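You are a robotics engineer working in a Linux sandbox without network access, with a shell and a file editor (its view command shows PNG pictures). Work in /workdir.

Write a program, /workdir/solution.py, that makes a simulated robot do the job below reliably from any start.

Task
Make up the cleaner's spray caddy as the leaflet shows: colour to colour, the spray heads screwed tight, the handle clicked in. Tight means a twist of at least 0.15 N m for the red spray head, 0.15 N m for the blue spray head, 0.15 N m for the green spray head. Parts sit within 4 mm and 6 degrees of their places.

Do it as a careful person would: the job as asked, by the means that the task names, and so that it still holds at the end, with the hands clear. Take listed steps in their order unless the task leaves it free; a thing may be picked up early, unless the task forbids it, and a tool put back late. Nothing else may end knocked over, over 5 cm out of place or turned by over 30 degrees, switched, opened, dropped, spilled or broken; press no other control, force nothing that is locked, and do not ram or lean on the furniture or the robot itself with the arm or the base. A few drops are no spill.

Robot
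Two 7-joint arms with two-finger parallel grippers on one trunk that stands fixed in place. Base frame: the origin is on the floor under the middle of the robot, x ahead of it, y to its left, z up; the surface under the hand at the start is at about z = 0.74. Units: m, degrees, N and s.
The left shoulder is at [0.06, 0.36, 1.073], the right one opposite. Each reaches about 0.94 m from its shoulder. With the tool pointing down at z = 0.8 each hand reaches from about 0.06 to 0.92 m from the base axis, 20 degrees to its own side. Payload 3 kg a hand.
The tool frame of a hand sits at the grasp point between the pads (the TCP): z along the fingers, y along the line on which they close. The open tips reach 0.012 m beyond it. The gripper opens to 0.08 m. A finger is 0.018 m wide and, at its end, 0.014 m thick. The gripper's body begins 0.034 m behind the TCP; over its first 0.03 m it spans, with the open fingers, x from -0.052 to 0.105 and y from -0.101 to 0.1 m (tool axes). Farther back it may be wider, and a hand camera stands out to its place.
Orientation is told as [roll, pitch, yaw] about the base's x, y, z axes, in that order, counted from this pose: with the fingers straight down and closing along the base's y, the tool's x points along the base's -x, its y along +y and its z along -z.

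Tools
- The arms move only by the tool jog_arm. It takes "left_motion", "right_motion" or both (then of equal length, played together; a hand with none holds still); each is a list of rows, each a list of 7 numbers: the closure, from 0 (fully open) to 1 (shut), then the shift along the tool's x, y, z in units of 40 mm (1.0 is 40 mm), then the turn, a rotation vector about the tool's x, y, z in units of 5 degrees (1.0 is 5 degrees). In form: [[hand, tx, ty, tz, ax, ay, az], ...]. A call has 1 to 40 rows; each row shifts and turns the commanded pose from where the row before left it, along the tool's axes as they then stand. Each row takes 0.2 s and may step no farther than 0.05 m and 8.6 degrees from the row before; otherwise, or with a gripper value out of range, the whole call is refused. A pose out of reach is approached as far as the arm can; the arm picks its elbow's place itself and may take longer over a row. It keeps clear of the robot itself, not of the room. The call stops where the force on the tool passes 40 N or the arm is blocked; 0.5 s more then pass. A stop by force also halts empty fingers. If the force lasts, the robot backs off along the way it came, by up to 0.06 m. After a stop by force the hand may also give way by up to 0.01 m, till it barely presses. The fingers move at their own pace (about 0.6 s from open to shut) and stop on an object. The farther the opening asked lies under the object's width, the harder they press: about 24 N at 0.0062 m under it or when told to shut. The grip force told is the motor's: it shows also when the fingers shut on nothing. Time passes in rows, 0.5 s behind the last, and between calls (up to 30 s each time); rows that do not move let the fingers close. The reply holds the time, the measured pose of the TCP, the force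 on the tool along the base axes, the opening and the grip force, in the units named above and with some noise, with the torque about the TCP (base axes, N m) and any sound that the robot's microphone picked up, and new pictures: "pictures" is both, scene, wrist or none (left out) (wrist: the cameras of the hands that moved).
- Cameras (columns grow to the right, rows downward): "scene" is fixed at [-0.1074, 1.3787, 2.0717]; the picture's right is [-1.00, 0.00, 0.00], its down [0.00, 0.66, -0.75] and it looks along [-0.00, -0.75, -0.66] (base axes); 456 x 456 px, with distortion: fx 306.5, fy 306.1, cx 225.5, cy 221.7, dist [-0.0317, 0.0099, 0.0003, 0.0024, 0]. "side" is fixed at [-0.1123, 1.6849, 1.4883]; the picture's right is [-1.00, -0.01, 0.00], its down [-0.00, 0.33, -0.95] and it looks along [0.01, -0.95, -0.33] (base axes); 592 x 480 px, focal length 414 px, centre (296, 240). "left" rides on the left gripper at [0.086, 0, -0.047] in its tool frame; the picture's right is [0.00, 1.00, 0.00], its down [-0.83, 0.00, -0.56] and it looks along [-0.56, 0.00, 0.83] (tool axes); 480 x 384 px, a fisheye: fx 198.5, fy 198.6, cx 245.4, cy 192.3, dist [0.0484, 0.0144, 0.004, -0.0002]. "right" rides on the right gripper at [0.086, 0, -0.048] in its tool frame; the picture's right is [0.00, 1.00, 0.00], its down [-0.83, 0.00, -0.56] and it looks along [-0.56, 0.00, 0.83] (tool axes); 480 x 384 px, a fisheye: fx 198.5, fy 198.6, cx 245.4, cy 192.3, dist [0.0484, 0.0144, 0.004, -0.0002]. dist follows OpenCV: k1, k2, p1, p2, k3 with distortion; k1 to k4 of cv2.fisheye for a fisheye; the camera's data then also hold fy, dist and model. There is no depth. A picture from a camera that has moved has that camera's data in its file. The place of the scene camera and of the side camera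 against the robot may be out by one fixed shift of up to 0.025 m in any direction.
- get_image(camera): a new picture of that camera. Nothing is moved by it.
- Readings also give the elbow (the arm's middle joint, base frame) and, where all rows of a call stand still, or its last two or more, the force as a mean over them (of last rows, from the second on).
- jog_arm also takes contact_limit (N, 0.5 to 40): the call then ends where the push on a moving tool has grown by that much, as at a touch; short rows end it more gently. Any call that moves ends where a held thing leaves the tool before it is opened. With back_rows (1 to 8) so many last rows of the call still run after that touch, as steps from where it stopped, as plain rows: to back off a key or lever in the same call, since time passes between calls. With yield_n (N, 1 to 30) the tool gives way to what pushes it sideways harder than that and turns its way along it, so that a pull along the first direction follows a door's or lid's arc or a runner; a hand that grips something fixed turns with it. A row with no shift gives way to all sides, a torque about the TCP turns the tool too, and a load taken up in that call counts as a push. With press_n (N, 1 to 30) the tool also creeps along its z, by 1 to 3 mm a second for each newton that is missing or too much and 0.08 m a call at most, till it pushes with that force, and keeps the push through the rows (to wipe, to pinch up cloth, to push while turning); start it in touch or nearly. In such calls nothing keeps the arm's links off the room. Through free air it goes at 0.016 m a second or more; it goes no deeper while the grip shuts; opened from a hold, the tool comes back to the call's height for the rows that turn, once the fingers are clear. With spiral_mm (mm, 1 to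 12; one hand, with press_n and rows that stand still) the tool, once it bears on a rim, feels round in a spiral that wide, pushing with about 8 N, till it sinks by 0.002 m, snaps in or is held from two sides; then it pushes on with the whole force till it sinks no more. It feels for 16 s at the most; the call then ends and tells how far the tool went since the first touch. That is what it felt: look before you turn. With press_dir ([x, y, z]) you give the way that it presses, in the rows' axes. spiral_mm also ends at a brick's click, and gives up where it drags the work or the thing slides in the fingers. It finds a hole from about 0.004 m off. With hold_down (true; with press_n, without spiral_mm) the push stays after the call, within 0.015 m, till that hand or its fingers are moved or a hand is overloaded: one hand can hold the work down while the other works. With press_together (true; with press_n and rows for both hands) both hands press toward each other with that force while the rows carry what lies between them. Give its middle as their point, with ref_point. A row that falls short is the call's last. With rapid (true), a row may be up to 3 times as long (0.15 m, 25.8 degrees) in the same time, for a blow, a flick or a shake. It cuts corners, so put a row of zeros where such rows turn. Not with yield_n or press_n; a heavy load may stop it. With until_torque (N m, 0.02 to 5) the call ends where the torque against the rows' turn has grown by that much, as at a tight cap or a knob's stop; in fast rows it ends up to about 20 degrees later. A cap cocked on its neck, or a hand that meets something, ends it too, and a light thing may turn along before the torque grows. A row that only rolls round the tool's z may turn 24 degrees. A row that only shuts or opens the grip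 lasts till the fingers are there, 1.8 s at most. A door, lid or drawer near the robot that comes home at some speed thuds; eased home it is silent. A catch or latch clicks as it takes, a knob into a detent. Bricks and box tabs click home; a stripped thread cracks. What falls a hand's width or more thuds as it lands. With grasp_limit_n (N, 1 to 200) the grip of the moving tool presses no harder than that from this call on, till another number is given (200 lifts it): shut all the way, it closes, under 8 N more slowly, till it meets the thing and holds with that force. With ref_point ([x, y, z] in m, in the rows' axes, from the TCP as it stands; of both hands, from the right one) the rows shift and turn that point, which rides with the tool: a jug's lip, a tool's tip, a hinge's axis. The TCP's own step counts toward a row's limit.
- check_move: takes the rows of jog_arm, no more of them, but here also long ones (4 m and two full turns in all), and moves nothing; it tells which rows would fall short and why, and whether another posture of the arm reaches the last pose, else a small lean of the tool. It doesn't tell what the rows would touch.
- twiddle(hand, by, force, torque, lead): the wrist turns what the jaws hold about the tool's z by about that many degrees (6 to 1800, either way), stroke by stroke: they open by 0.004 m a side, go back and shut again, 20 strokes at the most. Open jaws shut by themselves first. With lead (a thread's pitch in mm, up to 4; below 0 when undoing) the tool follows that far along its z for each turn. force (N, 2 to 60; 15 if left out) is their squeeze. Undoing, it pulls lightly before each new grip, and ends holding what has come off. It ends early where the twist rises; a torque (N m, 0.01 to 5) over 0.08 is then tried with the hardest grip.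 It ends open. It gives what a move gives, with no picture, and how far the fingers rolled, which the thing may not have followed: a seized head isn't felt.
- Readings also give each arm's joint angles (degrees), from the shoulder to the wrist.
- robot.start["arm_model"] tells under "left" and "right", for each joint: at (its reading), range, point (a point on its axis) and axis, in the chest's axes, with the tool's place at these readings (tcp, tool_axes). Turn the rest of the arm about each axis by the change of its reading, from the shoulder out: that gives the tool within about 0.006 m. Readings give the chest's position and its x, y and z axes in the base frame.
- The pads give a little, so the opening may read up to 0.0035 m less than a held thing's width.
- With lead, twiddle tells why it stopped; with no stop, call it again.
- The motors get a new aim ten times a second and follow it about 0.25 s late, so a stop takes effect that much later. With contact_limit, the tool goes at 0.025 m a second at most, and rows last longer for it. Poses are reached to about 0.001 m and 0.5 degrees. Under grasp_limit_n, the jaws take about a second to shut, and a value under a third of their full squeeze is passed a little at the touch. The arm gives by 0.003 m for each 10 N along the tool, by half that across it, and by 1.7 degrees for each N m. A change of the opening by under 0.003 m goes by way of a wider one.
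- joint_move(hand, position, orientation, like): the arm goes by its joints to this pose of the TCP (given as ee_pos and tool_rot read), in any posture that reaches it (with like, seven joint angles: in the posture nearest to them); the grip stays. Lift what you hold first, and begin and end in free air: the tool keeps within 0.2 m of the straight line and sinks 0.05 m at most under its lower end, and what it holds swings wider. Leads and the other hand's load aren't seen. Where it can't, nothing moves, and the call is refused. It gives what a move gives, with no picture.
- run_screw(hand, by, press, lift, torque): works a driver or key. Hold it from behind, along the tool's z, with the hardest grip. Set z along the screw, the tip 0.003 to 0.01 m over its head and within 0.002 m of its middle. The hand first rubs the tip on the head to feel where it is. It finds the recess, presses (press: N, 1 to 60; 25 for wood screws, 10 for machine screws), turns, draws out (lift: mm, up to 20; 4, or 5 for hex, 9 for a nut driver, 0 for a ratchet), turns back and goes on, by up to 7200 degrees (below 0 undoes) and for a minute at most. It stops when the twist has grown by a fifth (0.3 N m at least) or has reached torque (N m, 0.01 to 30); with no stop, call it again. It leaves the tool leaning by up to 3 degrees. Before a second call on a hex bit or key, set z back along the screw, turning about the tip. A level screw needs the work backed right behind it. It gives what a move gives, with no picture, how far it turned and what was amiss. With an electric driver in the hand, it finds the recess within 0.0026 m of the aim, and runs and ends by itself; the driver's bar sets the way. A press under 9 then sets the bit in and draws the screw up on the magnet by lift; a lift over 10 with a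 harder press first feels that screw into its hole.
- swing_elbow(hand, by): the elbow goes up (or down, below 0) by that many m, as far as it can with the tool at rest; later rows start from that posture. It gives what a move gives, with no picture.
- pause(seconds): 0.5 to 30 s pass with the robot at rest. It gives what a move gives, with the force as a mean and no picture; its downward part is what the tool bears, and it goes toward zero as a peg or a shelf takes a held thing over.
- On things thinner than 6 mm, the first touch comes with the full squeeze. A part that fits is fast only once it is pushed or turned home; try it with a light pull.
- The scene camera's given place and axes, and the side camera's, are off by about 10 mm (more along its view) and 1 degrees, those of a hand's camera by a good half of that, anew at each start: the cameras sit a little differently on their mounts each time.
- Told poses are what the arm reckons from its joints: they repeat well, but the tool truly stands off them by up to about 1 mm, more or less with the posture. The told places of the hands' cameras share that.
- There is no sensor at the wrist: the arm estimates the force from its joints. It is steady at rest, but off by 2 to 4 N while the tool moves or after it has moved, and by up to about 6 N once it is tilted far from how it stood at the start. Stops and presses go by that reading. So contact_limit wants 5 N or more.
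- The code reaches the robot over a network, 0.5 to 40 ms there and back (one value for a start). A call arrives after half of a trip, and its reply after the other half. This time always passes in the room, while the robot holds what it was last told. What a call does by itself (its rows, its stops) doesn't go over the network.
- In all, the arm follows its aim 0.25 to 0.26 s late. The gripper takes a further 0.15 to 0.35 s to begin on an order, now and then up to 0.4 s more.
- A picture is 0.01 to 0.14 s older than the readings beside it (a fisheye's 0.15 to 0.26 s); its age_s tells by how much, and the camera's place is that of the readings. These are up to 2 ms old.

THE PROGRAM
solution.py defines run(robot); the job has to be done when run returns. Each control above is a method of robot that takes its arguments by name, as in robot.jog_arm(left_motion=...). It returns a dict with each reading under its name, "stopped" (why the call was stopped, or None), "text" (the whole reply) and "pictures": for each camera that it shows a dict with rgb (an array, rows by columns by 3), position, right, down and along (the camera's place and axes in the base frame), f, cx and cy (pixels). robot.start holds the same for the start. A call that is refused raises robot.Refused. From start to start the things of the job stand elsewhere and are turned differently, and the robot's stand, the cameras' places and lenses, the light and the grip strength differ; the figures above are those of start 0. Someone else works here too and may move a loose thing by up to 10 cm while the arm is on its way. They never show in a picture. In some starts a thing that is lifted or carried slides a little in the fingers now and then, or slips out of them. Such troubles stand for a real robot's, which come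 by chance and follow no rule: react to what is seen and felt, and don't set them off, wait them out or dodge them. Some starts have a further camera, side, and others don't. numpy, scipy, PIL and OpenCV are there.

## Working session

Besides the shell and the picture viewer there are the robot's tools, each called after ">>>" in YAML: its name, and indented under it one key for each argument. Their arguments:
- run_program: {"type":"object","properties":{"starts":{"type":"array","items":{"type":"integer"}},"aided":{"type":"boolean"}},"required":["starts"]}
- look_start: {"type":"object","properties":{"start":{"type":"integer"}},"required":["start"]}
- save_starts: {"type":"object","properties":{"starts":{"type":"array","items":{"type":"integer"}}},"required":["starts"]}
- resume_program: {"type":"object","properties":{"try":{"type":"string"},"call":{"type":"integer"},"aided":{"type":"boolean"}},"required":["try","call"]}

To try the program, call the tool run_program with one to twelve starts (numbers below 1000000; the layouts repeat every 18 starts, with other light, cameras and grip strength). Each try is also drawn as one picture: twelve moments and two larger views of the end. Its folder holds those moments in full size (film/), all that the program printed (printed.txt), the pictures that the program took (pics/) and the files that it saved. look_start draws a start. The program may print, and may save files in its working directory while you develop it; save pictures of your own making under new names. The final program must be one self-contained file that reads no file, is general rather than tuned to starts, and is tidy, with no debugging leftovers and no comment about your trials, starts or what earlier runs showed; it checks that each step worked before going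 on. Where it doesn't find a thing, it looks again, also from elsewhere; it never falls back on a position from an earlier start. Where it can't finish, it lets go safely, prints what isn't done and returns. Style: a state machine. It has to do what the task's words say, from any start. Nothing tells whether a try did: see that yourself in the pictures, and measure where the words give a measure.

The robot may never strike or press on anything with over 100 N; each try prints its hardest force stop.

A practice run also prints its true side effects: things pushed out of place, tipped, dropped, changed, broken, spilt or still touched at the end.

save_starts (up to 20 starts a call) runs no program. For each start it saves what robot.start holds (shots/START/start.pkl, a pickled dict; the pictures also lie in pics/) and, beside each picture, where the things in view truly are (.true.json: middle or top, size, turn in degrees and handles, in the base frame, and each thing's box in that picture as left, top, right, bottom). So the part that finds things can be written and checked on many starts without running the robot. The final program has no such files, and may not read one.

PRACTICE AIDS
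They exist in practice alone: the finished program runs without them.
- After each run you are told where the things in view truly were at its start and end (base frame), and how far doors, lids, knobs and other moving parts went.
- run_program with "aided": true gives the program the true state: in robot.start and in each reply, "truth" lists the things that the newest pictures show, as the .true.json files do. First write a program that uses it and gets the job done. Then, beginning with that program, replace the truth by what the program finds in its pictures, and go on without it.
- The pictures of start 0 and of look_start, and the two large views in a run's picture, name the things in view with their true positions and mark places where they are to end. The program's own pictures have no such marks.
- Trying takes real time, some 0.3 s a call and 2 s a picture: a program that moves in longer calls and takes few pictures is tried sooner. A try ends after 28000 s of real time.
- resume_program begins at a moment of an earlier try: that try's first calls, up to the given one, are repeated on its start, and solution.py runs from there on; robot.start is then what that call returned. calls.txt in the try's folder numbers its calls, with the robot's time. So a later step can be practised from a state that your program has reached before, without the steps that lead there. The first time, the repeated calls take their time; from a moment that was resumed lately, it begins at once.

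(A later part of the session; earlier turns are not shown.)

```bash
cd /workdir/dev; cat src/70_job.py
```

```text
# --------------------------------------------------------------------------- the state machine

STATIONS = [(0.48, 0.30, 0, 15), (0.62, 0.35, -30, 15), (0.77, 0.33, 0, 5),
            (0.74, 0.12, 0, 5), (0.60, 0.10, -60, 15), (0.45, 0.05, 0, 15)]  # x, y, yaw, pitch
SURVEY_HEIGHT = 1.04
TOUCH = 7  # N
STOP_TWIST, TIGHT_TWIST = 0.4, 0.25  # N m: well over the 0.15 asked, as the reading is rough
HOPS = [0 * Y] + [carry(turn(angle * Z), radius * MM * Y)  # where to try for a hole, in turn
                  for radius, angles in ((1.2, (0, 180, 60, 240, 120, 300)), (2.3, range(0, 360, 36)))
                  for angle in angles]
MOST_TROUBLES = 7  # for each part


class State(Enum):
    SURVEY = auto()
    CHOOSE = auto()
    FETCH_CADDY = auto()
    PICK = auto()
    SET_ASIDE = auto()
    PUT_IN = auto()
    SCREW = auto()
    CLICK = auto()
    INSPECT = auto()
    RECOVER = auto()
    END = auto()


class Job:
    """Each state is the method of its name, which returns the next state or raises Trouble."""

    def __init__(self, robot):
        readings = dict(robot.start)
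        self.arms = [Arm(robot, side, readings) for side in ("left", "right")]
        self.arm = self.arms[1]
        self.bench = Bench()
        self.calibrated = False
        self.part = self.plan = None
        self.troubles = Counter()

    def run(self, state=State.SURVEY):
        while state is not State.END:
            try:
                state = getattr(self, state.name.lower())()
            except Trouble as trouble:
                print(f"{state.name}: {trouble}")
                self.troubles[self.part] += 1
                state = State.RECOVER
            if self.troubles[self.part] > MOST_TROUBLES:
                state = State.END
        self.end()

    # ---- moves that several states use

    def use(self, arm):
        """Go on with this arm; the other one waits out of the way."""
        if arm is not self.arm:
            self.travel(self.arm.parking, settle=False)
            self.arm = arm

    def travel(self, goal, settle=True):
        arm = self.arm
        arm.raise_elbow()
        arm.follow(self.bench.obstacles(arm.load and arm.load.thing).route(arm, goal), settle)

    def look(self):
        return self.arm.look(self.bench.known())

    def look_from(self, pose):
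        self.travel(pose)
        return self.look()

    def vantage(self, pose):
        """The pose, raised and drawn in until the arm gets there with ample room."""
        arm = self.arm
        obstacles = self.bench.obstacles(arm.load and arm.load.thing)
        pose = arm.drawn_in(pose, 0.02)
        while obstacles.arm_clearance(arm, pose, arm.opening, arm.load) < AMPLE_GAP:
            pose = arm.drawn_in(raised(pose, 0.02), 0.02)
        return pose

    def look_around(self, point):
        """Views of a point from four sides."""
        arm, views = self.arm, []
        for yaw, pitch in ((60, 0), (-30, -15), (-90, 20), (-160, 0)):
            turned = tool_pose(point, heading(point - arm.shoulder) + yaw * arm.outward, pitch)
            pose = turned @ shift([0.026, 0, -0.2])
            views.append(self.look_from(self.vantage(raised(pose, max(0, 0.97 - pose[2, 3])))))
        return views

    def look_across(self, thing, tool):
        """A view of a thing at right angles to the view from a tool pose."""
        poses = [self.vantage(tool_pose(thing.middle, heading(tool[:3, 1]) + yaw) @ shift([0.03, 0, -0.09]))
                 for yaw in (0, 180)]
        return self.look_from(min(poses, key=lambda pose: abs(self.arm.posture(pose).roll)))

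    def approach(self, thing, grasp):
        """Go before a grasp and look whether the thing and its neighbours are still as they were."""
        bench, tool = self.bench, backed_off(thing.pose @ grasp.taking)
        self.arm.set_opening(max(grasp.opening, 0.06))
        views = [self.look_across(thing, tool), self.look_from(tool)]
        for other in bench.known(thing):
            if other.distance(thing.middle) < 0.12 and has_gone(other, views[1:], bench.known(other)):
                raise Trouble(f"the {other.name} is no longer where it was")
        for some, freedom in ((views[1:], ON_TABLE), (views, [6, 6, 1, 1, 1, 6])):
            pose = bench.track(thing, some, freedom)
            if pose is None or apart(pose, thing.pose)[0] > 8 * MM:
                raise Trouble(f"the {thing.name} is no longer where it was")
        thing.pose = pose

    def grip(self, thing, grasp):
        arm, tool = self.arm, thing.pose @ grasp.taking
        arm.set_opening(grasp.opening)
        arm.move(backed_off(tool, 0.045))
        if arm.push(0.045 * tool[:3, 2], 1.5 * TOUCH, step=4.5 * MM) and apart(arm.pose, tool)[0] > 3 * MM:
            raise Trouble(f"the fingers met something on their way to the {thing.name}")
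        arm.set_opening(0)
        if not -4 * MM < arm.opening - grasp.width < (4 + 0.4 * abs(grasp.skew)) * MM:
            raise Trouble(f"the fingers did not close on the {thing.name} as they should")
        miss = inverse(arm.pose) @ tool  # closing, the jaws centre the thing and square it up
        grip = shift(miss[:3, 3] * (1, 0, 1)) @ turn(rotation_of(miss) * Y) @ inverse(grasp.tool)
        arm.load = Load(thing, grasp, grip, thing.pose)

    def let_go(self):
        self.arm.release()
        self.arm.move(self.arm.drawn_in(backed_off(self.arm.aim)), settle=True)

    def watch_grip(self, view, least=0.0):
        """See how the load sits in the fingers. Returns whether it has shifted by over `least`."""
        arm, (thing, _, grip, _) = self.arm, self.arm.load
        share, pose = fit_in_hand(thing, grip, view, self.bench.known(thing))
        if share < 0.3:
            raise Trouble(f"the {thing.name} is not to be seen in the fingers")
        if apart(pose, view.tool @ grip)[0] <= least:
            return False
        arm.load = arm.load._replace(grip=inverse(view.tool) @ pose)
        arm.check_load()
        return True

    def tool_for(self, pose):
        """Where the tool has to be for its load to be at a pose."""
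        return pose @ inverse(self.arm.load.grip)

    # ---- the states

    def survey(self):
        """Look the table over with both hands. Each further survey looks from other places."""
        bench, views = self.bench, []
        change = (0, 1, -1)[self.troubles[self.part] % 3]
        for arm in self.arms:
            self.use(arm)
            arm.set_opening(FULL_OPENING)
            for x, y, yaw, pitch in STATIONS:
                position = [x - 0.04 * abs(change), (y + 0.07 * change) * arm.outward, SURVEY_HEIGHT]
                views.append(self.look_from(tool_pose(position, (yaw - 40 * change) * arm.outward, pitch)))
            if not self.calibrated and calibrate(bench.caddy, views, self.arms) < 0.4:
                continue
            views += self.look_around(bench.caddy.middle)
        if not self.calibrated:
            self.calibrated = calibrate(bench.caddy, views, self.arms) > GOOD_MATCH
            if not self.calibrated:
                raise Trouble("the caddy is not to be seen")
        bench.find_caddy(views)
        bench.review(views)
        bench.find_parts(views)
        return State.CHOOSE

    def choose(self):
        """Take up the first step of the leaflet that is not done."""
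        bench = self.bench
        self.part = next((part for part in bench.parts if not part.done), None)
        if self.part is None:
            return State.INSPECT
        if self.part.placed:
            return State.SCREW if self.part.fastening == "thread" else State.CLICK
        if bench.strain(bench.caddy.pose, self.arms) > 0:
            self.plan = plan_pull(bench, self.arms)
            if self.plan:
                return State.FETCH_CADDY
        return State.PICK

    def fetch_caddy(self):
        """Pull the caddy within reach."""
        bench, plan = self.bench, self.plan
        self.troubles[self.part] += 1
        self.use(plan.arm)
        self.approach(bench.caddy, plan.grasp)
        self.grip(bench.caddy, plan.grasp)
        self.arm.move(shift((plan.end - plan.start)[:3, 3]) @ self.arm.aim, step=6 * MM)
        self.let_go()
        bench.find_caddy(self.look_around(bench.caddy.middle))
        return State.CHOOSE

    def pick(self):
        bench, part = self.bench, self.part
        lift = HOVER + (part.depth if bench.misfit(part)[0] < 0.03 else part.shape.rack)
        for _ in range(12):
            plan = plan_move(part, lift, bench.place_of(part), self.arms, bench.obstacles(part))
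            self.use(plan.arm)
            start, end = plan.start @ plan.grasp.tool, plan.end @ plan.grasp.tool
            if not self.arm.accepts(start):
                self.arm.refused.append(start)
            elif not self.arm.accepts(start, end):
                self.arm.refused.append(end)
            else:
                break
        self.plan, part.pose = plan, plan.start
        self.approach(part, plan.grasp)
        self.grip(part, plan.grasp)
        self.arm.move(self.arm.drawn_in(raised(self.arm.aim, lift)), step=0.01)
        return State.PUT_IN if plan.final else State.SET_ASIDE

    def set_aside(self):
        """Put the part down on the table, to take it anew from there."""
        self.troubles[self.part] += 0.5
        self.put_down(self.plan.end)
        return State.CHOOSE

    def put_down(self, pose):
        arm, height = self.arm, self.arm.load.thing.shape.rack + HOVER
        self.watch_grip(self.look_from(self.tool_for(raised(pose, height))))
        arm.move(self.tool_for(raised(pose, height - 0.015)))
        arm.push(-(height - 0.014) * Z, TOUCH)
        self.let_go()
        self.part.pose = pose

    def put_in(self):
        """Line the part up over its place by sight, let it in by touch, and see that it sits."""
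        arm, bench, part = self.arm, self.bench, self.part
        clear = max([part.depth + 2 * HOVER] + [(other.pose - self.plan.end)[2, 3] + other.shape.height + 0.012
                                                for other in bench.parts if other.placed])
        view = self.look_from(arm.drawn_in(self.tool_for(raised(self.plan.end, clear))))
        self.watch_grip(view)
        if not bench.track_caddy([view]):
            bench.find_caddy(self.look_around(bench.caddy.middle))
        place = self.line_up()
        arm.heard = ""
        self.insert(place)
        self.let_go()
        part.turned = 0.0
        part.pose = place
        views = [self.look(), self.look_across(part, arm.aim)]
        bench.track_caddy(views)
        if not bench.confirm(part, views):
            raise Trouble(f"the {part.name} is not seen to sit in its place")
        print(f"The {part.name} is in.")
        return State.CHOOSE

    def line_up(self):
        """Bring the load right over its hole. Returns its place."""
        arm, bench, part = self.arm, self.bench, self.part
        obstacles, grasp, height = bench.obstacles(part), arm.load.grasp, part.depth + HOVER

        def effort(twin):
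            tool = self.tool_for(raised(bench.place_of(part), grasp.slide) @ twin)
            return obstacles.effort(arm, tool, grasp.opening, height - grasp.slide)

        twin = min(twins(part.shape, np.eye(4)), key=lambda twin: effort(twin)
                   + apart(bench.place_of(part) @ twin, part.pose)[1] / 200)
        if effort(twin) == np.inf:
            raise Trouble(f"the {part.name} cannot be put in as it is held now")
        self.travel(self.tool_for(raised(bench.place_of(part) @ twin, height)))
        for _ in range(3):
            view = self.look()
            self.watch_grip(view, 1.2 * MM)
            if not bench.track_caddy([view]):
                raise Trouble("the caddy is no longer where it was")
            for base in part.onto:
                fit(base, [view], [1.5, 1.5, 0.3, 0, 0, 2], bench.known(base), (4, 3, 2, 2))
            place = bench.place_of(part) @ twin
            distance, angle = apart(raised(place, height), part.pose)
            if distance < 2.5 * MM and angle < 1.5:
                break
            arm.move(self.tool_for(raised(place, height)), step=0.01, settle=True)
        return place

    def insert(self, place):
        """Let the load down into its place. Where it meets a rim, try beside that."""
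        arm, part = self.arm, self.part
        goal = raised(place, arm.load.grasp.slide)
        depth = part.depth - arm.load.grasp.slide
        height, hop = depth + 8 * MM, 0
        for _ in HOPS:
            lag = (arm.aim - arm.pose)[:3, 3] * (1, 1, 0)
            aim = shift(lag + carry(turn(heading(arm.aim[:3, 1]) * Z), HOPS[hop])) @ self.tool_for(goal)
            lifted = raised(arm.aim, height - (part.pose - goal + arm.aim - arm.pose)[2, 3])
            arm.follow(arm.line(arm.aim, lifted) + arm.line(lifted, raised(aim, height)))
            for force in (TOUCH, 1.5 * TOUCH):
                arm.push(-((arm.aim - aim)[2, 3] + MM) * Z, force)
                left = (part.pose - goal)[2, 3]
                if left < 3 * MM:
                    return
                if left > depth - 8 * MM or part.fastening == "thread":
                    break
            hop = 0 if self.watch_grip(self.look(), 2 * MM) else hop + 1
            left = (part.pose - goal)[2, 3]
            if left < 3 * MM:
                return
            height = left + 4 * MM if hop else depth + 4 * MM
        raise Trouble(f"the {part.name} does not go in")

    def screw(self):
        """Give the spray head a stroke of its thread."""
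        bench, head = self.bench, self.part
        obstacles = bench.obstacles(head, *head.onto)
        strokes = []
        for arm, grasp in itertools.product(self.arms, SCREWING_GRASPS):
            tool = head.pose @ grasp.tool
            if obstacles.effort(arm, tool, grasp.opening, 0) < np.inf:
                room = WIDEST_ROLL + arm.posture(tool).roll
                strokes.append((room + 200 * (arm is self.arm and room > 60), room, arm, grasp))
        if not strokes:
            raise Trouble(f"no hand gets at the {head.name} to turn it")
        _, room, arm, grasp = max(strokes, key=lambda stroke: stroke[0])
        self.use(arm)
        view = self.look_from(backed_off(head.pose @ grasp.tool))
        pose = bench.track(head, [view], [2, 2, 0.5, 0, 0, 10]) if bench.track_caddy([view]) else None
        if pose is None:
            raise Trouble(f"the {head.name} is no longer where it was")
        head.pose = turn(swing(pose[:3, 2], Z), carry(pose, 0.04 * Z)) @ pose
        self.grip(head, grasp)
        room = min(room, WIDEST_ROLL + arm.roll)
        free_run = THREAD_TURN - 30 - head.turned
        angle, pace = (min(room, free_run), 8) if free_run > 10 else (min(room, max(free_run + 50, 25)), 3)
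        start = arm.pose
        poses = [arm.aim @ shift(THREAD_PITCH * some / 360 * Z) @ turn(some * Z)
                 for some in np.linspace(0, angle, int(angle / pace) + 2)[1:]]
        stopped = arm.jog(poses, until_torque=STOP_TWIST)
        if stopped and "torque" in stopped and free_run <= 10:
            arm.jog([arm.aim @ turn(some * Z) for some in (1, 2, 3, 3, 3)])
        head.turned += wrap(heading(start[:3, 0]) - heading(arm.pose[:3, 0]), angle / 2)
        arm.check_load()
        moment = arm.reading("moment")[2]
        arm.set_opening(grasp.opening)
        moment -= arm.reading("moment")[2]
        self.let_go()
        if abs(moment) > TIGHT_TWIST and head.turned > THREAD_TURN - 20:
            head.fastened = True
            print(f"The {head.name} is tight: {abs(moment):.2f} N m after {head.turned:.0f} degrees.")
        elif stopped and free_run > 10 and stopped != OUT_OF_REACH or head.turned > THREAD_TURN + 120:
            raise Trouble(f"the {head.name} does not run on its thread")
        return State.CHOOSE

    def click(self):
        """Press the handle home with the shut fingertips."""
        bench, handle = self.bench, self.part
        obstacles = bench.obstacles(handle)
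        top = carry(handle.pose, HANDLE.height * Z) + 12 * MM * Z
        tools = [tool_pose(top, heading(handle.pose[:3, 0]) + yaw) for yaw in range(0, 360, 90)]
        cost, arm, tool = min(((obstacles.effort(arm, tool, 0, 0) + (arm is not self.arm), arm, tool)
                               for arm in self.arms for tool in tools), key=lambda option: option[0])
        if cost == np.inf:
            raise Trouble("no hand gets at the handle to press it")
        self.use(arm)
        self.travel(backed_off(tool), settle=False)
        arm.set_opening(0)
        arm.move(backed_off(tool, 8 * MM))
        pressed = arm.push(-0.02 * Z, 22, step=MM)
        above = (arm.pose - bench.place_of(handle))[2, 3] - HANDLE.height - 12 * MM
        arm.move(backed_off(tool))
        snapped = any("snap" in arm.heard or "click" in arm.heard for arm in self.arms)
        if not pressed or above > (3 if snapped else 1.2) * MM:
            raise Trouble("the handle has not clicked in")
        handle.fastened = True
        print("The handle has clicked in.")
        return State.CHOOSE

    def inspect(self):
        """Look the finished caddy over from all sides."""
        bench = self.bench
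        self.arm.set_opening(FULL_OPENING)
        views = self.look_around(bench.caddy.middle + 0.06 * Z)
        bench.find_caddy(views)
        bench.review(views)
        if not all(part.done for part in bench.parts):
            raise Trouble("the caddy is not as the leaflet shows")
        return State.END

    def recover(self):
        """Get the hand free, then try again with the load or look the table over anew."""
        arm = self.arm
        if arm.holds() and arm.load.thing is self.part and not self.part.placed:
            arm.move(arm.drawn_in(raised(arm.aim, np.clip(0.95 - self.part.pose[2, 3], 0, self.part.depth + HOVER))), step=0.01)
            if self.plan.final and self.troubles[self.part] % 3 < 2:
                return State.PUT_IN
            self.put_down(arm.load.origin)
        else:
            arm.load = None
            arm.set_opening(arm.opening + 16 * MM)
            back = np.clip(SURVEY_HEIGHT - arm.aim[2, 3], 0, APPROACH)
            arm.jog(arm.line(arm.aim, arm.drawn_in(backed_off(arm.aim, back)), 0.02))
        arm.unwind()
        return State.SURVEY

    def end(self):
        """Leave nothing in the hand, get the hands clear, and tell how things stand."""
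        try:
            if self.arm.holds() and not self.part.placed:
                self.put_down(self.arm.load.origin)
            elif self.arm.load:
                self.let_go()
            self.travel(self.arm.parking)
        except Trouble as trouble:
            print(f"END: {trouble}")
        undone = [part.name for part in self.bench.parts if not part.done]
        print(f"Not done: {', '.join(undone)}." if undone else "The caddy is made up.")


def run(robot):
    Job(robot).run()
```

```bash
cd /workdir/dev; cat src/00_base.py src/10_shapes.py
```

```text
"""Make up the spray caddy as its leaflet shows.

Bottles, refills, spray heads, handle, squeegee and brush go in, in the leaflet's order. Every
thing is found by fitting its shape to the pictures of the hand cameras, and every grasp and way
is checked against what stands around. The state machine is the class Job at the end.

Poses are 4 x 4 matrices in the base frame. Lengths are in m (shapes in mm), angles in degrees.
"""
import contextlib
import itertools
from collections import Counter, namedtuple
from enum import Enum, auto
from functools import lru_cache

import cv2
import numpy as np
from scipy import ndimage, stats
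from scipy.spatial import ConvexHull, cKDTree
from scipy.spatial.transform import Rotation

MM = 0.001
TABLE = 0.74
X, Y, Z = np.eye(3)


class Trouble(Exception):
    """A step did not work; the state machine looks again and decides how to go on."""


# ---------------------------------------------------------------------------------- geometry

def unit(vectors):
    return vectors / (np.linalg.norm(vectors, axis=-1, keepdims=True) + 1e-12)


def across(vector, axis):
    """The unit vector nearest to `vector` that stands square to `axis`."""
    return unit(vector - (vector @ axis) * axis)


def wrap(angle, about=0.0):
    return about + (angle - about + 180) % 360 - 180


def shift(offset):
    pose = np.eye(4)
    pose[:3, 3] = offset
    return pose


def turn(rotation, point=(0, 0, 0)):
    """A turn by a rotation vector about a point."""
    pose = np.eye(4)
    pose[:3, :3] = cv2.Rodrigues(np.radians(rotation))[0]
    pose[:3, 3] = point - pose[:3, :3] @ point
    return pose


def rotation_of(pose):
    return Rotation.from_matrix(pose[:3, :3]).as_rotvec(degrees=True)


def inverse(pose):
    result = np.eye(4)
    result[:3, :3] = pose[:3, :3].T
    result[:3, 3] = -pose[:3, 3] @ pose[:3, :3]
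    return result


def carry(pose, points):
    """Points given in a pose's frame, in the frame that the pose is given in."""
    return points @ pose[:3, :3].T + pose[:3, 3]


def angle_between(a, b):
    return np.degrees(np.arccos(np.clip(a @ b, -1, 1)))


def swing(a, b):
    """The shortest rotation vector that takes direction a to direction b."""
    return unit(np.cross(a, b)) * angle_between(a, b)


def heading(vector):
    return np.degrees(np.arctan2(vector[1], vector[0]))


def apart(a, b):
    """Distance and angle between two poses."""
    return np.linalg.norm(a[:3, 3] - b[:3, 3]), np.linalg.norm(rotation_of(inverse(a) @ b))


FINGERS_DOWN = turn(180 * Y)


def tool_pose(position, yaw=0.0, pitch=0.0):
    return shift(position) @ turn(yaw * Z) @ turn(pitch * Y) @ FINGERS_DOWN


# ------------------------------------------------------------------------------------ shapes

def box(xs, ys, zs):
    return np.array(list(itertools.product(xs, ys, zs)), float)


def ring(radius, z, x=0, y=0):
    angles = np.radians(np.arange(0, 360, 15))
    return np.c_[x + radius * np.cos(angles), y + radius * np.sin(angles), np.full(24, z)]


def lathe(*rings):
    return np.vstack([ring(radius, z) for radius, z in rings])


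def prism(half_width, *profile):
    return np.array([(x, y, z) for x, z in profile for y in (-half_width, half_width)], float)


def oblong(x, y, z, half_x, half_y):
    return np.array([(x + i * half_x, y + j * half_y, z)
                     for i, j in ((1, 1), (-1, 1), (-1, -1), (1, -1))], float)


def rounded_square(half, radius, z):
    return np.vstack([ring(radius, z, x, y)[::2]
                      for x, y, _ in oblong(0, 0, z, half - radius, half - radius)])


def beads(a, b, spacing):
    count = max(1, round(np.linalg.norm(b - a) / spacing))
    return a + np.outer((np.arange(count) + 0.5) / count, b - a)


class Solid:
    """A convex piece of one paint (None: a paint that is not looked for)."""

    def __init__(self, paint, corners, spacing=2.5):
        hull = ConvexHull(corners * MM)
        self.paint = paint
        self.corners = hull.points[hull.vertices]
        self.bounds = hull.min_bound, hull.max_bound
        self.planes = np.unique(hull.equations.round(6), axis=0)
        edges = []
        for i, neighbours in enumerate(hull.neighbors):
            for j in neighbours[neighbours > i]:
                faces = hull.equations[[i, j], :3]
                if faces[0] @ faces[1] < 0.9999:
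                    a, b = hull.points[np.intersect1d(hull.simplices[i], hull.simplices[j])]
                    edges += [(point, unit(b - a), *faces) for point in beads(a, b, spacing * MM)]
        self.edges = np.array(edges)  # point, direction and the normals of the two faces
        triangles = hull.points[hull.simplices]
        sides = triangles[:, 1:] - triangles[:, :1]
        areas = np.linalg.norm(np.cross(sides[:, 0], sides[:, 1]), axis=1)
        random = np.random.default_rng(0)
        chosen = random.choice(len(areas), int(hull.area / (1.6 * spacing * MM) ** 2) + 1,
                               p=areas / areas.sum())
        self.skin = np.einsum("ni,nij->nj", random.dirichlet([1, 1, 1], len(chosen)),
                              triangles[chosen])
        self.normals = hull.equations[chosen, :3]

    def distance(self, points):
        """How far points lie outside (a lower bound; below zero inside)."""
        return (points @ self.planes[:, :3].T + self.planes[:, 3]).max(axis=-1)

    def hit(self, origin, rays):
        """How far along each ray the solid begins; infinite where the ray misses it."""
        slope = rays @ self.planes[:, :3].T + 1e-12
        reach = -(self.planes[:, :3] @ origin + self.planes[:, 3]) / slope
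        enter = np.where(slope < 0, reach, 0).max(axis=1)
        leave = np.where(slope > 0, reach, np.inf).min(axis=1)
        return np.where(enter < leave, enter, np.inf)

    def outline(self, eye):
        """Points of the outline as seen from `eye`, and the way out of the solid at each."""
        sight = eye - self.edges[:, 0]
        facing = np.einsum("nij,nj->ni", self.edges[:, 2:], sight) > 0
        on = facing[:, 0] != facing[:, 1]
        edges = self.edges[on]
        outward = unit(np.cross(edges[:, 1], sight[on]))
        sign = np.sign((outward * (edges[:, 2] + edges[:, 3])).sum(axis=1, keepdims=True))
        return edges[:, 0], outward * sign


class Patch:
    """A flat mark on a surface: a label or the mouth of a hole. Corners run anticlockwise."""

    def __init__(self, paint, corners, spacing=3.0):
        self.paint = paint
        self.corners = corners * MM
        self.normal = unit(np.cross(corners[1] - corners[0], corners[2] - corners[1]))
        self.edges = np.array([(point, unit(b - a))
                               for a, b in zip(self.corners, np.roll(self.corners, -1, axis=0))
                               for point in beads(a, b, spacing * MM)])

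    def covers(self, points):
        outward = np.cross(self.edges[:, 1], self.normal)
        inside = (points @ outward.T < (self.edges[:, 0] * outward).sum(axis=1)).all(axis=1)
        return inside & (np.abs((points - self.corners[0]) @ self.normal) < MM)

    def hit(self, origin, rays):
        slope = rays @ self.normal
        reach = (self.corners[0] - origin) @ self.normal / np.minimum(slope, -1e-12)
        return np.where((slope < 0) & self.covers(origin + reach[:, None] * rays), reach, np.inf)

    def outline(self, eye):
        sight = unit(eye - self.edges[:, 0])
        on = sight @ self.normal > 0.25
        return self.edges[on, 0], unit(np.cross(self.edges[on, 1], sight[on]))


class Shape:
    """Solids and patches in a frame whose origin is the middle of the foot, z up.

    `rests` are the turns from upright in which the thing can lie, `period` the turn about z
    after which it looks the same (0: any), `key` the paint by which it is first spotted, and
    `rack` the height of the rack in which it is kept.
    """

    def __init__(self, key, solids, patches=(), rests=(), period=360, rack=0):
        self.key, self.solids, self.pieces = key, solids, [*solids, *patches]
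        self.period, self.rack = period, rack * MM
        self.corners = np.vstack([solid.corners for solid in solids])
        self.middle = (self.corners.min(axis=0) + self.corners.max(axis=0)) / 2
        self.radius = np.linalg.norm(self.corners - self.middle, axis=1).max()
        self.height = self.corners[:, 2].max()
        skin = np.vstack([solid.skin for solid in solids])
        normals = np.vstack([solid.normals for solid in solids])
        paints = np.array([solid.paint for solid in solids for _ in solid.skin], object)
        for patch in patches:
            paints[patch.covers(skin)] = patch.paint
        outside = self.distance(skin + 0.5 * MM * normals) > 0
        self.skin, self.normals, self.paints = skin[outside], normals[outside], paints[outside]
        cloud = np.vstack([self.corners, *[solid.edges[:, 0] for solid in solids], self.skin])
        self.cloud = cloud[np.unique(np.round(cloud / (4 * MM)), axis=0, return_index=True)[1]]
        self.rests = [self.resting(turn(rotation)) for rotation in (0 * Z, *rests)]

    def resting(self, turned):
        """The turned shape with its middle over the origin and its lowest point at z = 0."""
        x, y, _ = carry(turned, self.middle)
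        return shift([-x, -y, -carry(turned, self.corners)[:, 2].min()]) @ turned

    def distance(self, points):
        return np.min([solid.distance(points) for solid in self.solids], axis=0)


def bottle_shape(colour):
    body = np.vstack([rounded_square(*level)
                      for level in ((23, 5, 0), (25.7, 6, 4), (25.7, 6, 107.5), (20.5, 6, 114))])
    label = np.array([(26, -18.6, 48), (26, 18.6, 48), (26, 18.6, 104.4), (26, -18.6, 104.4)])
    labels = [Patch(colour, carry(turn(angle * Z), label)) for angle in (0, 90, 180, 270)]
    return Shape(colour, [Solid("pale", body), Solid(None, lathe((13.5, 114), (13.5, 133)))],
                 labels + [Patch("dark", ring(9.6, 133))], rests=[90 * X], period=90)


def refill_shape(colour):
    return Shape(colour, [Solid(None, lathe((3, 0), (3, 60))),
                          Solid(colour, lathe((5.2, 60), (7.3, 62.5), (8.5, 67), (8.5, 100.2))),
                          Solid(colour, lathe((12.8, 100.2), (12.8, 102.4))),
                          Solid(colour, lathe((5.6, 102.4), (5.6, 116)))],
                 rests=[84.5 * X], period=0, rack=58)


def head_shape(colour):
    body = prism(11.8, (-22.5, 40.4), (-17.5, 35), (18, 35), (43, 43), (43, 58), (-12.5, 58),
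                 (-18.3, 55))
    trigger = prism(5, (26, 38), (33, 40), (41, 10), (38, 9), (30, 24))
    return Shape(colour, [Solid(colour, lathe((15.8, 0), (16.6, 4), (16.6, 16.2))),
                          Solid(colour, lathe((13.6, 16.2), (13.6, 36))),
                          Solid(colour, body),
                          Solid("pale", box((43, 51.2), (-7.3, 7.3), (43, 57))),
                          Solid("pale", trigger)],
                 rests=[97 * X, -97 * X, 180 * X])


POCKETS = {"red": (-110, -41), "blue": (0, -41), "green": (110, -41)}
HANDLE_SITE, SQUEEGEE_SITE, BRUSH_SITE = (0, 23), (100, 57), (-110, 57)
CADDY = Shape(
    "grey", [Solid("grey", box((-155, 155), (-75, 75), (0, 42)), spacing=5)],
    [Patch("dark", oblong(x, y, 42, 27.4, 27.4), spacing=5) for x, y in POCKETS.values()]
    + [Patch("dark", oblong(x, HANDLE_SITE[1], 42, 7.9, 7.9)) for x in (-55, 55)]
    + [Patch("dark", oblong(*SQUEEGEE_SITE, 42, 12.5, 7.2)), Patch("dark", ring(10, 42, *BRUSH_SITE))]
    + [Patch(colour, carry(turn(90 * X), oblong(x, 23, 75, 23, 12)), spacing=6)
       for colour, (x, _) in POCKETS.items()])
HANDLE = Shape(
    "black", [Solid("black", box((x - 7, x + 7), (-7, 7), (0, 124))) for x in (-55, 55)]
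    + [Solid("black", np.vstack([box((-63.2, 63.2), (-8.7, 8.7), (125.6, 140.5)),
                                 box((-60, 60), (-5.7, 5.7), (123.5, 144))]))],
    rests=[89 * X], period=180, rack=34)
SQUEEGEE = Shape(
    "yellow", [Solid("yellow", box((-11, 11), (-5.7, 5.7), (0, 89))),
               Solid("yellow", box((-49.8, 49.8), (-4.3, 4.3), (89, 102.5))),
               Solid("dark", box((-49.8, 49.8), (-1.4, 1.4), (102.5, 112)))],
    rests=[90 * X], period=180, rack=34)
BRUSH = Shape(
    "black", [Solid("brown", lathe((8, 0), (8, 85))), Solid(None, lathe((9.2, 85), (9.2, 100.5))),
              Solid("black", lathe((9.5, 100.5), (13.2, 124.4), (10.8, 130)))],
    rests=[88 * X], period=0, rack=58)
LEAFLET_LEAN = turn(-60 * Y)
LEAFLET = Shape("pale", [Solid("pale", prism(212, (-2, 0), (152, 266), (160, 266), (195, 0)), spacing=4)])
LEAFLET_TO_WALL = 0.21


@lru_cache(maxsize=None)
def hand_solids(opening):
    """The hand in its tool frame, for an opening in whole mm. The four finger pieces come first."""
    half = opening / 2
    finger = [box((-9, 9), (half, half + 14), (-7, 12)),
              np.vstack([box((-9, 9), (half + 5, half + 14), (-7,)),
                         box((-10.5, 10.5), (half + 9, half + 26), (-26, -36))])]
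    body = np.vstack([box((-17, 17), (-101, 101), (-34,)), box((-25, 25), (-103, 103), (-55, -112)),
                      box((-32, 32), (-45, 45), (-80, -112))])
    camera = prism(14, (76, -62), (97, -46), (110, -70), (90, -85), (30, -100), (30, -90))
    pieces = [piece * (1, side, 1) for piece in finger for side in (1, -1)]
    pieces += [body, camera, box((-53, -25), (-17, 17), (-46, -84)),
               lathe((50, -108), (50, -270))[::3]]
    return [Solid(None, piece, spacing=8) for piece in pieces]
```

```bash
cd /workdir/dev; cat src/20_vision.py
```

```text
# ------------------------------------------------------------------------------------ vision

FAINT = ("pale", None)  # paints that hardly stand out from the table
DARK = ("black", "dark")
GAMMA = 2.2
FIELD_OF_VIEW = 1.1  # radians from the camera's axis


def ramp(value, low, high):
    return np.clip((value - low) / (high - low), 0, 1)


def likeness(paint, colours):
    """How much colours look like a paint, from 0 to 1. The table's colour is (1, 1, 1)."""
    red, green, blue = np.moveaxis(np.log(np.maximum(colours, 0) + 0.06), -1, 0)
    light = colours.max(axis=-1)
    if paint == "red":
        return ramp(red - green + 0.6 * (blue - green) * (blue < green), 0.2, 0.45)
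    if paint == "green":
        return ramp(np.minimum(green - red, 2 * (green - blue)), 0.1, 0.32)
    if paint == "blue":
        return ramp(np.minimum(blue - red, 2 * (blue - green)), 0.33, 0.6)
    if paint == "yellow":
        return ramp(green - blue - np.abs(red - green), 0.35, 0.65) * ramp(light, 0.35, 0.55)
    if paint == "brown":
        return ramp(red - blue, 0.2, 0.85) * ramp(np.abs(red - green - 0.42), 0.32, 0.12)
    plain = ramp(np.abs(red - green), 0.3, 0.15)
    if paint == "grey":
        return plain * ramp(light, 0.95, 0.8) * ramp(np.abs(blue - red - 0.22), 0.19, 0.11)
    plain *= ramp(np.abs(blue - red), 0.5, 0.3)
    if paint in ("black", "dark"):
        return plain * ramp(light, 0.55, 0.38)
    return plain * ramp(light, 0.35, 0.55)


class Thing:
    """A shape at a pose, which is None while the thing has not been found."""

    def __init__(self, name, shape, pose=None):
        self.name, self.shape, self.pose = name, shape, pose

    def at(self, pose):
        return Thing(self.name, self.shape, pose)

    @property
    def middle(self):
        return carry(self.pose, self.shape.middle)

    @property
    def lean(self):
        return angle_between(self.pose[:3, 2], Z)

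    @property
    def shows_from(self):
        """The height below which a rack may hide the thing."""
        return TABLE + self.shape.rack if self.shape.rack and self.lean < 20 else 0.0

    def distance(self, points):
        return self.shape.distance(carry(inverse(self.pose), points))

    def depths(self, pieces, eye, points):
        """Like `depths`, for some of this thing's pieces."""
        found = np.full(len(points), np.inf)
        middle = self.middle - eye
        near = middle @ middle - (unit(points - eye) @ middle) ** 2 < self.shape.radius ** 2
        if pieces and near.any():
            found[near] = depths(pieces, self.pose, eye, points[near])
        return found


def depths(pieces, pose, eye, points):
    """Where the lines of sight to points meet the pieces at this pose: 0 at the eye, 1 at the point."""
    rays = (points - eye) @ pose[:3, :3]
    origin = carry(inverse(pose), eye)
    return np.min([piece.hit(origin, rays) for piece in pieces], axis=0)


class View:
    """A picture of a hand's fisheye camera, with the hand as it stood.

    Its colours count from that of the table, as it shows between the known `things`.
    """

    def __init__(self, picture, arm, things):
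        self.arm, self.tool = arm, arm.pose
        self.told = shift(picture["position"])
        self.told[:3, :3] = np.c_[picture["right"], picture["down"], picture["along"]]
        self.focal = np.array([picture["f"], picture["fy"]])
        self.centre = np.array([picture["cx"], picture["cy"]])
        self.lens = np.r_[picture["dist"][::-1], 1]
        rgb = np.asarray(picture["rgb"], np.float32)
        self.size = np.array(rgb.shape[1::-1])
        self.hand = hand_solids(round(arm.opening / MM))
        self.mask_hand()
        seen = rgb[self.unexplained(things)][::7]
        low, high = np.percentile(seen.min(axis=1), (60, 90))
        white = np.median(seen[(seen.min(axis=1) >= low) & (seen.min(axis=1) <= high)], axis=0)
        self.colours = rgb / np.maximum(white, 1)

    def mask_hand(self):
        """Mark the pixels that the gripper's body leaves free, and those that the fingers do too."""
        self.field = np.zeros(self.size[::-1], np.uint8)
        radius = self.focal[0] * FIELD_OF_VIEW * np.polyval(self.lens, FIELD_OF_VIEW ** 2)
        cv2.circle(self.field, self.centre.astype(int), int(radius), 1, -1)
        cv2.rectangle(self.field, (0, 0), self.size - 1, 0, 5)
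        self.field[self.silhouette(self.hand[4:5], self.tool, 3)] = 0
        self.open_field = (self.field > 0) & ~self.silhouette(self.hand[:4], self.tool, 3)

    @property
    def camera(self):
        return self.told @ self.arm.mount

    @property
    def eye(self):
        return self.camera[:3, 3]

    def project(self, points):
        local = carry(inverse(self.camera), points)
        radius = np.sqrt(local[..., 0] ** 2 + local[..., 1] ** 2) + 1e-12
        angle = np.minimum(np.arctan2(radius, local[..., 2]), 1.6)
        scale = angle * np.polyval(self.lens, angle ** 2) / radius
        return self.centre + self.focal * local[..., :2] * scale[..., None]

    def silhouette(self, solids, pose, margin):
        mask = np.zeros(self.size[::-1], np.uint8)
        for solid in solids:
            points = carry(pose, solid.outline(carry(inverse(pose), self.eye))[0])
            if len(points) > 2:
                pixels = self.project(points)
                around = pixels - self.project(points.mean(axis=0))
                cv2.fillPoly(mask, [pixels[np.argsort(heading(around.T))].round().astype(np.int32)], 1)
        return cv2.dilate(mask, None, iterations=margin) > 0

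    def unexplained(self, things):
        """The pixels that show neither the hand nor one of the things."""
        pixels = self.open_field.copy()
        for thing in things:
            pixels &= ~self.silhouette(thing.shape.solids, thing.pose, 2)
        return pixels if pixels.sum() > 1000 else self.open_field

    def read(self, image, pixels):
        """An image's values at the nearest pixels."""
        columns, rows = ((pixels[..., i] + 0.5).clip(0, self.size[i] - 1).astype(int) for i in (0, 1))
        return image[..., rows, columns]

    def sample(self, pixels):
        """Colours between the pixels."""
        if not pixels.size:
            return np.zeros((*pixels.shape[:-1], 3))
        grid = pixels.reshape(len(pixels), -1, 2).astype(np.float32)
        colours = cv2.remap(self.colours, grid, None, cv2.INTER_CUBIC, borderMode=cv2.BORDER_REPLICATE)
        return colours.reshape(*pixels.shape[:-1], 3)

    def sees(self, points, others=()):
        seen = self.read(self.field, self.project(points)) > 0
        seen[seen] = depths(self.hand[:4], self.tool, self.eye, points[seen]) > 0.99
        for other in others:
            seen[seen] = other.depths(other.shape.solids, self.eye, points[seen]) > 0.99
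        return seen

    def stands_out(self, paint, points, others):
        """Which points have nothing behind them that looks like the paint."""
        alike = DARK if paint in DARK else (paint,)
        free = np.isinf(depths(self.hand[:2], self.tool, self.eye, points)) | (paint not in DARK)
        for other in others:
            pieces = [piece for piece in other.shape.pieces if piece.paint in alike]
            free &= np.isinf(other.depths(pieces, self.eye, points))
        return free

    def outlines(self, thing, others):
        """For each piece of a thing: its paint, its outline where in sight, and the way out."""
        shape = thing.shape
        eye = carry(inverse(thing.pose), self.eye)
        for piece in shape.pieces:
            points, outward = piece.outline(eye)
            free = np.ones(len(points), bool)
            for solid in shape.solids:
                if solid is piece:
                    continue
                if solid.paint == piece.paint:
                    free &= np.isinf(solid.hit(eye, points + MM * outward - eye))
                free &= solid.hit(eye, points - eye) > 0.99
            points, outward = carry(thing.pose, points[free]), outward[free] @ thing.pose[:3, :3].T
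            seen = self.sees(points, others) & (points[:, 2] > thing.shows_from)
            if piece in shape.solids and piece.paint not in FAINT and seen.any():
                seen &= self.stands_out(piece.paint, points + 1.5 * MM * outward, others)
            if seen.any():
                yield piece.paint, points[seen], outward[seen]

    def edges(self, paint, points, outward, reach):
        """Look for a paint's edge within `reach` pixels of outline points.

        Returns how far out it lies (pixels), how plain it is (0 to 1), by how many pixels the
        outline goes out for each m that its point moves, and how much the point counts: a short
        side of the outline tells nearly as much as a long one.
        """
        pixels = self.project(points)
        slopes = (self.project(points[:, None] + 1e-5 * np.eye(3)) - pixels[:, None]) / 1e-5
        along = np.einsum("ni,nij->nj", np.cross(points - self.eye, outward), slopes)
        normal = unit(along[:, ::-1] * (1, -1))
        steps = np.arange(-reach - 2, reach + 3)
        line = pixels[:, None] + steps[:, None] * normal[:, None]
        outer, inner = (self.sample(line + side * normal[:, None]).clip(0) for side in (0.8, -0.8))
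        strength = np.linalg.norm(outer ** GAMMA - inner ** GAMMA, axis=-1)
        before, here, after = strength[:, 1:-3], strength[:, 2:-2], strength[:, 3:-1]
        change = (outer - inner)[:, 2:-2]
        contrast = np.linalg.norm(change, axis=-1)
        if paint == "dark":
            fitting = ramp(change.mean(axis=-1), 0.01, 0.08)
        elif paint in FAINT:
            fitting = 0.5 * ramp(contrast, 0.04, 0.2)
        else:
            inside = likeness(paint, self.sample(line))
            fitting = ramp(inside[:, :-4] - inside[:, 4:], 0.05, 0.6) * ramp(contrast, 0.02, 0.2)
        merit = (here >= before) * (here > after) * fitting
        rank = merit * np.sqrt(contrast) * np.exp(-0.5 * (steps[2:-2] / reach) ** 2)
        best = np.arange(len(points)), rank.argmax(axis=1)
        bend = np.minimum((before - 2 * here + after)[best], -1e-6)
        offset = best[1] - reach + np.clip(0.5 * (before - after)[best] / bend, -0.5, 0.5)
        fellows = ramp(normal @ normal.T, 0.7, 0.95).sum(axis=1)
        return offset, merit[best], np.einsum("nij,nj->ni", slopes, normal), 8 / (4 + fellows)

    def measure(self, thing, others, reach):
        """All outline points of a thing with what `edges` finds for them; None if out of sight."""
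        found = [(points, np.full(len(points), paint not in FAINT), *self.edges(paint, points, outward, reach))
                 for paint, points, outward in self.outlines(thing, others)]
        return [np.concatenate(column) for column in zip(*found)] or None


def twist(amounts):
    return shift(amounts[:3] * MM) @ turn(amounts[3:])


def twist_slopes(frame, points, slopes):
    """Slopes against a point's motion, as slopes against a twist (mm, degrees) of a frame."""
    moments = np.cross(points - frame[:3, 3], slopes)
    return np.c_[slopes @ frame[:3, :3] * MM, np.radians(moments @ frame[:3, :3])]


ARM_ERROR = np.array([0.4, 0.4, 0.4, 0.1, 0.1, 0.1])
MOUNT_ERROR = np.array([5, 5, 9, 0.6, 0.6, 0.6])


def fit(thing, views, freedom, others=(), reaches=(6, 4, 3, 2, 2), frame=None, arms=()):
    """Move a thing till its outline lies on the edges in the views. Returns the share that does.

    `freedom` tells how far it may shift (mm) along and turn about the axes of `frame` (unless
    given: the base's axes at its middle). The camera mounts of `arms` are fitted along with it.
    """
    frame = shift(thing.middle) if frame is None else frame
    start = inverse(frame) @ thing.pose
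    mounts = [arm.mount for arm in arms]
    stiffness = np.diag(np.concatenate([freedom, *[MOUNT_ERROR] * len(arms)]).clip(1e-3) ** -2.0)
    amounts = np.zeros(len(stiffness))
    share = 0.0
    for reach in reaches:
        systems, marks = [], []
        for view in views:
            measured = view.measure(thing, others, reach)
            if measured:
                points, bold, offset, merit, slopes, worth = measured
                matrix = np.hstack([twist_slopes(frame, points, slopes)] + [
                    -twist_slopes(view.camera, points, slopes) * (arm is view.arm) for arm in arms])
                slack = twist_slopes(view.tool, points, slopes) * ARM_ERROR
                leeway = np.maximum(1.2, 0.8 * MM * np.linalg.norm(slopes, axis=1))
                systems.append((matrix, slack, offset, merit * worth * (1.2 / leeway) ** 2, np.zeros(6)))
                marks.append((bold * worth, merit > 0.15, leeway))
        if not systems:
            return 0.0
        step = np.zeros(len(amounts))
        for scale in (0.6 * reach, 0.35 * reach, 0.25 * reach):
            normal, pull = stiffness.copy(), -stiffness @ amounts
            for matrix, slack, offset, merit, error in systems:
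                rest = offset - matrix @ step
                weight = merit / (1 + ((rest - slack @ error) / scale) ** 2) ** 2
                give = np.linalg.solve(np.eye(6) + slack.T * weight @ slack, slack.T * weight)
                error[:] = give @ rest
                weighted = matrix.T * weight - matrix.T * weight @ slack @ give
                normal += weighted @ matrix
                pull += weighted @ offset
            step = np.linalg.solve(normal, pull)
        amounts += step
        thing.pose = frame @ twist(amounts[:6]) @ start
        for arm, mount, change in zip(arms, mounts, amounts[6:].reshape(-1, 6)):
            arm.mount = mount @ twist(change)
        worth, plain, leeway = map(np.concatenate, zip(*marks))
        miss = np.concatenate([offset - matrix @ step - slack @ error
                               for matrix, slack, offset, _, error in systems])
        share = worth @ (plain * ramp(np.abs(miss) / leeway, 1.5, 0.6)) / (worth.sum() + 3)
    return share
```

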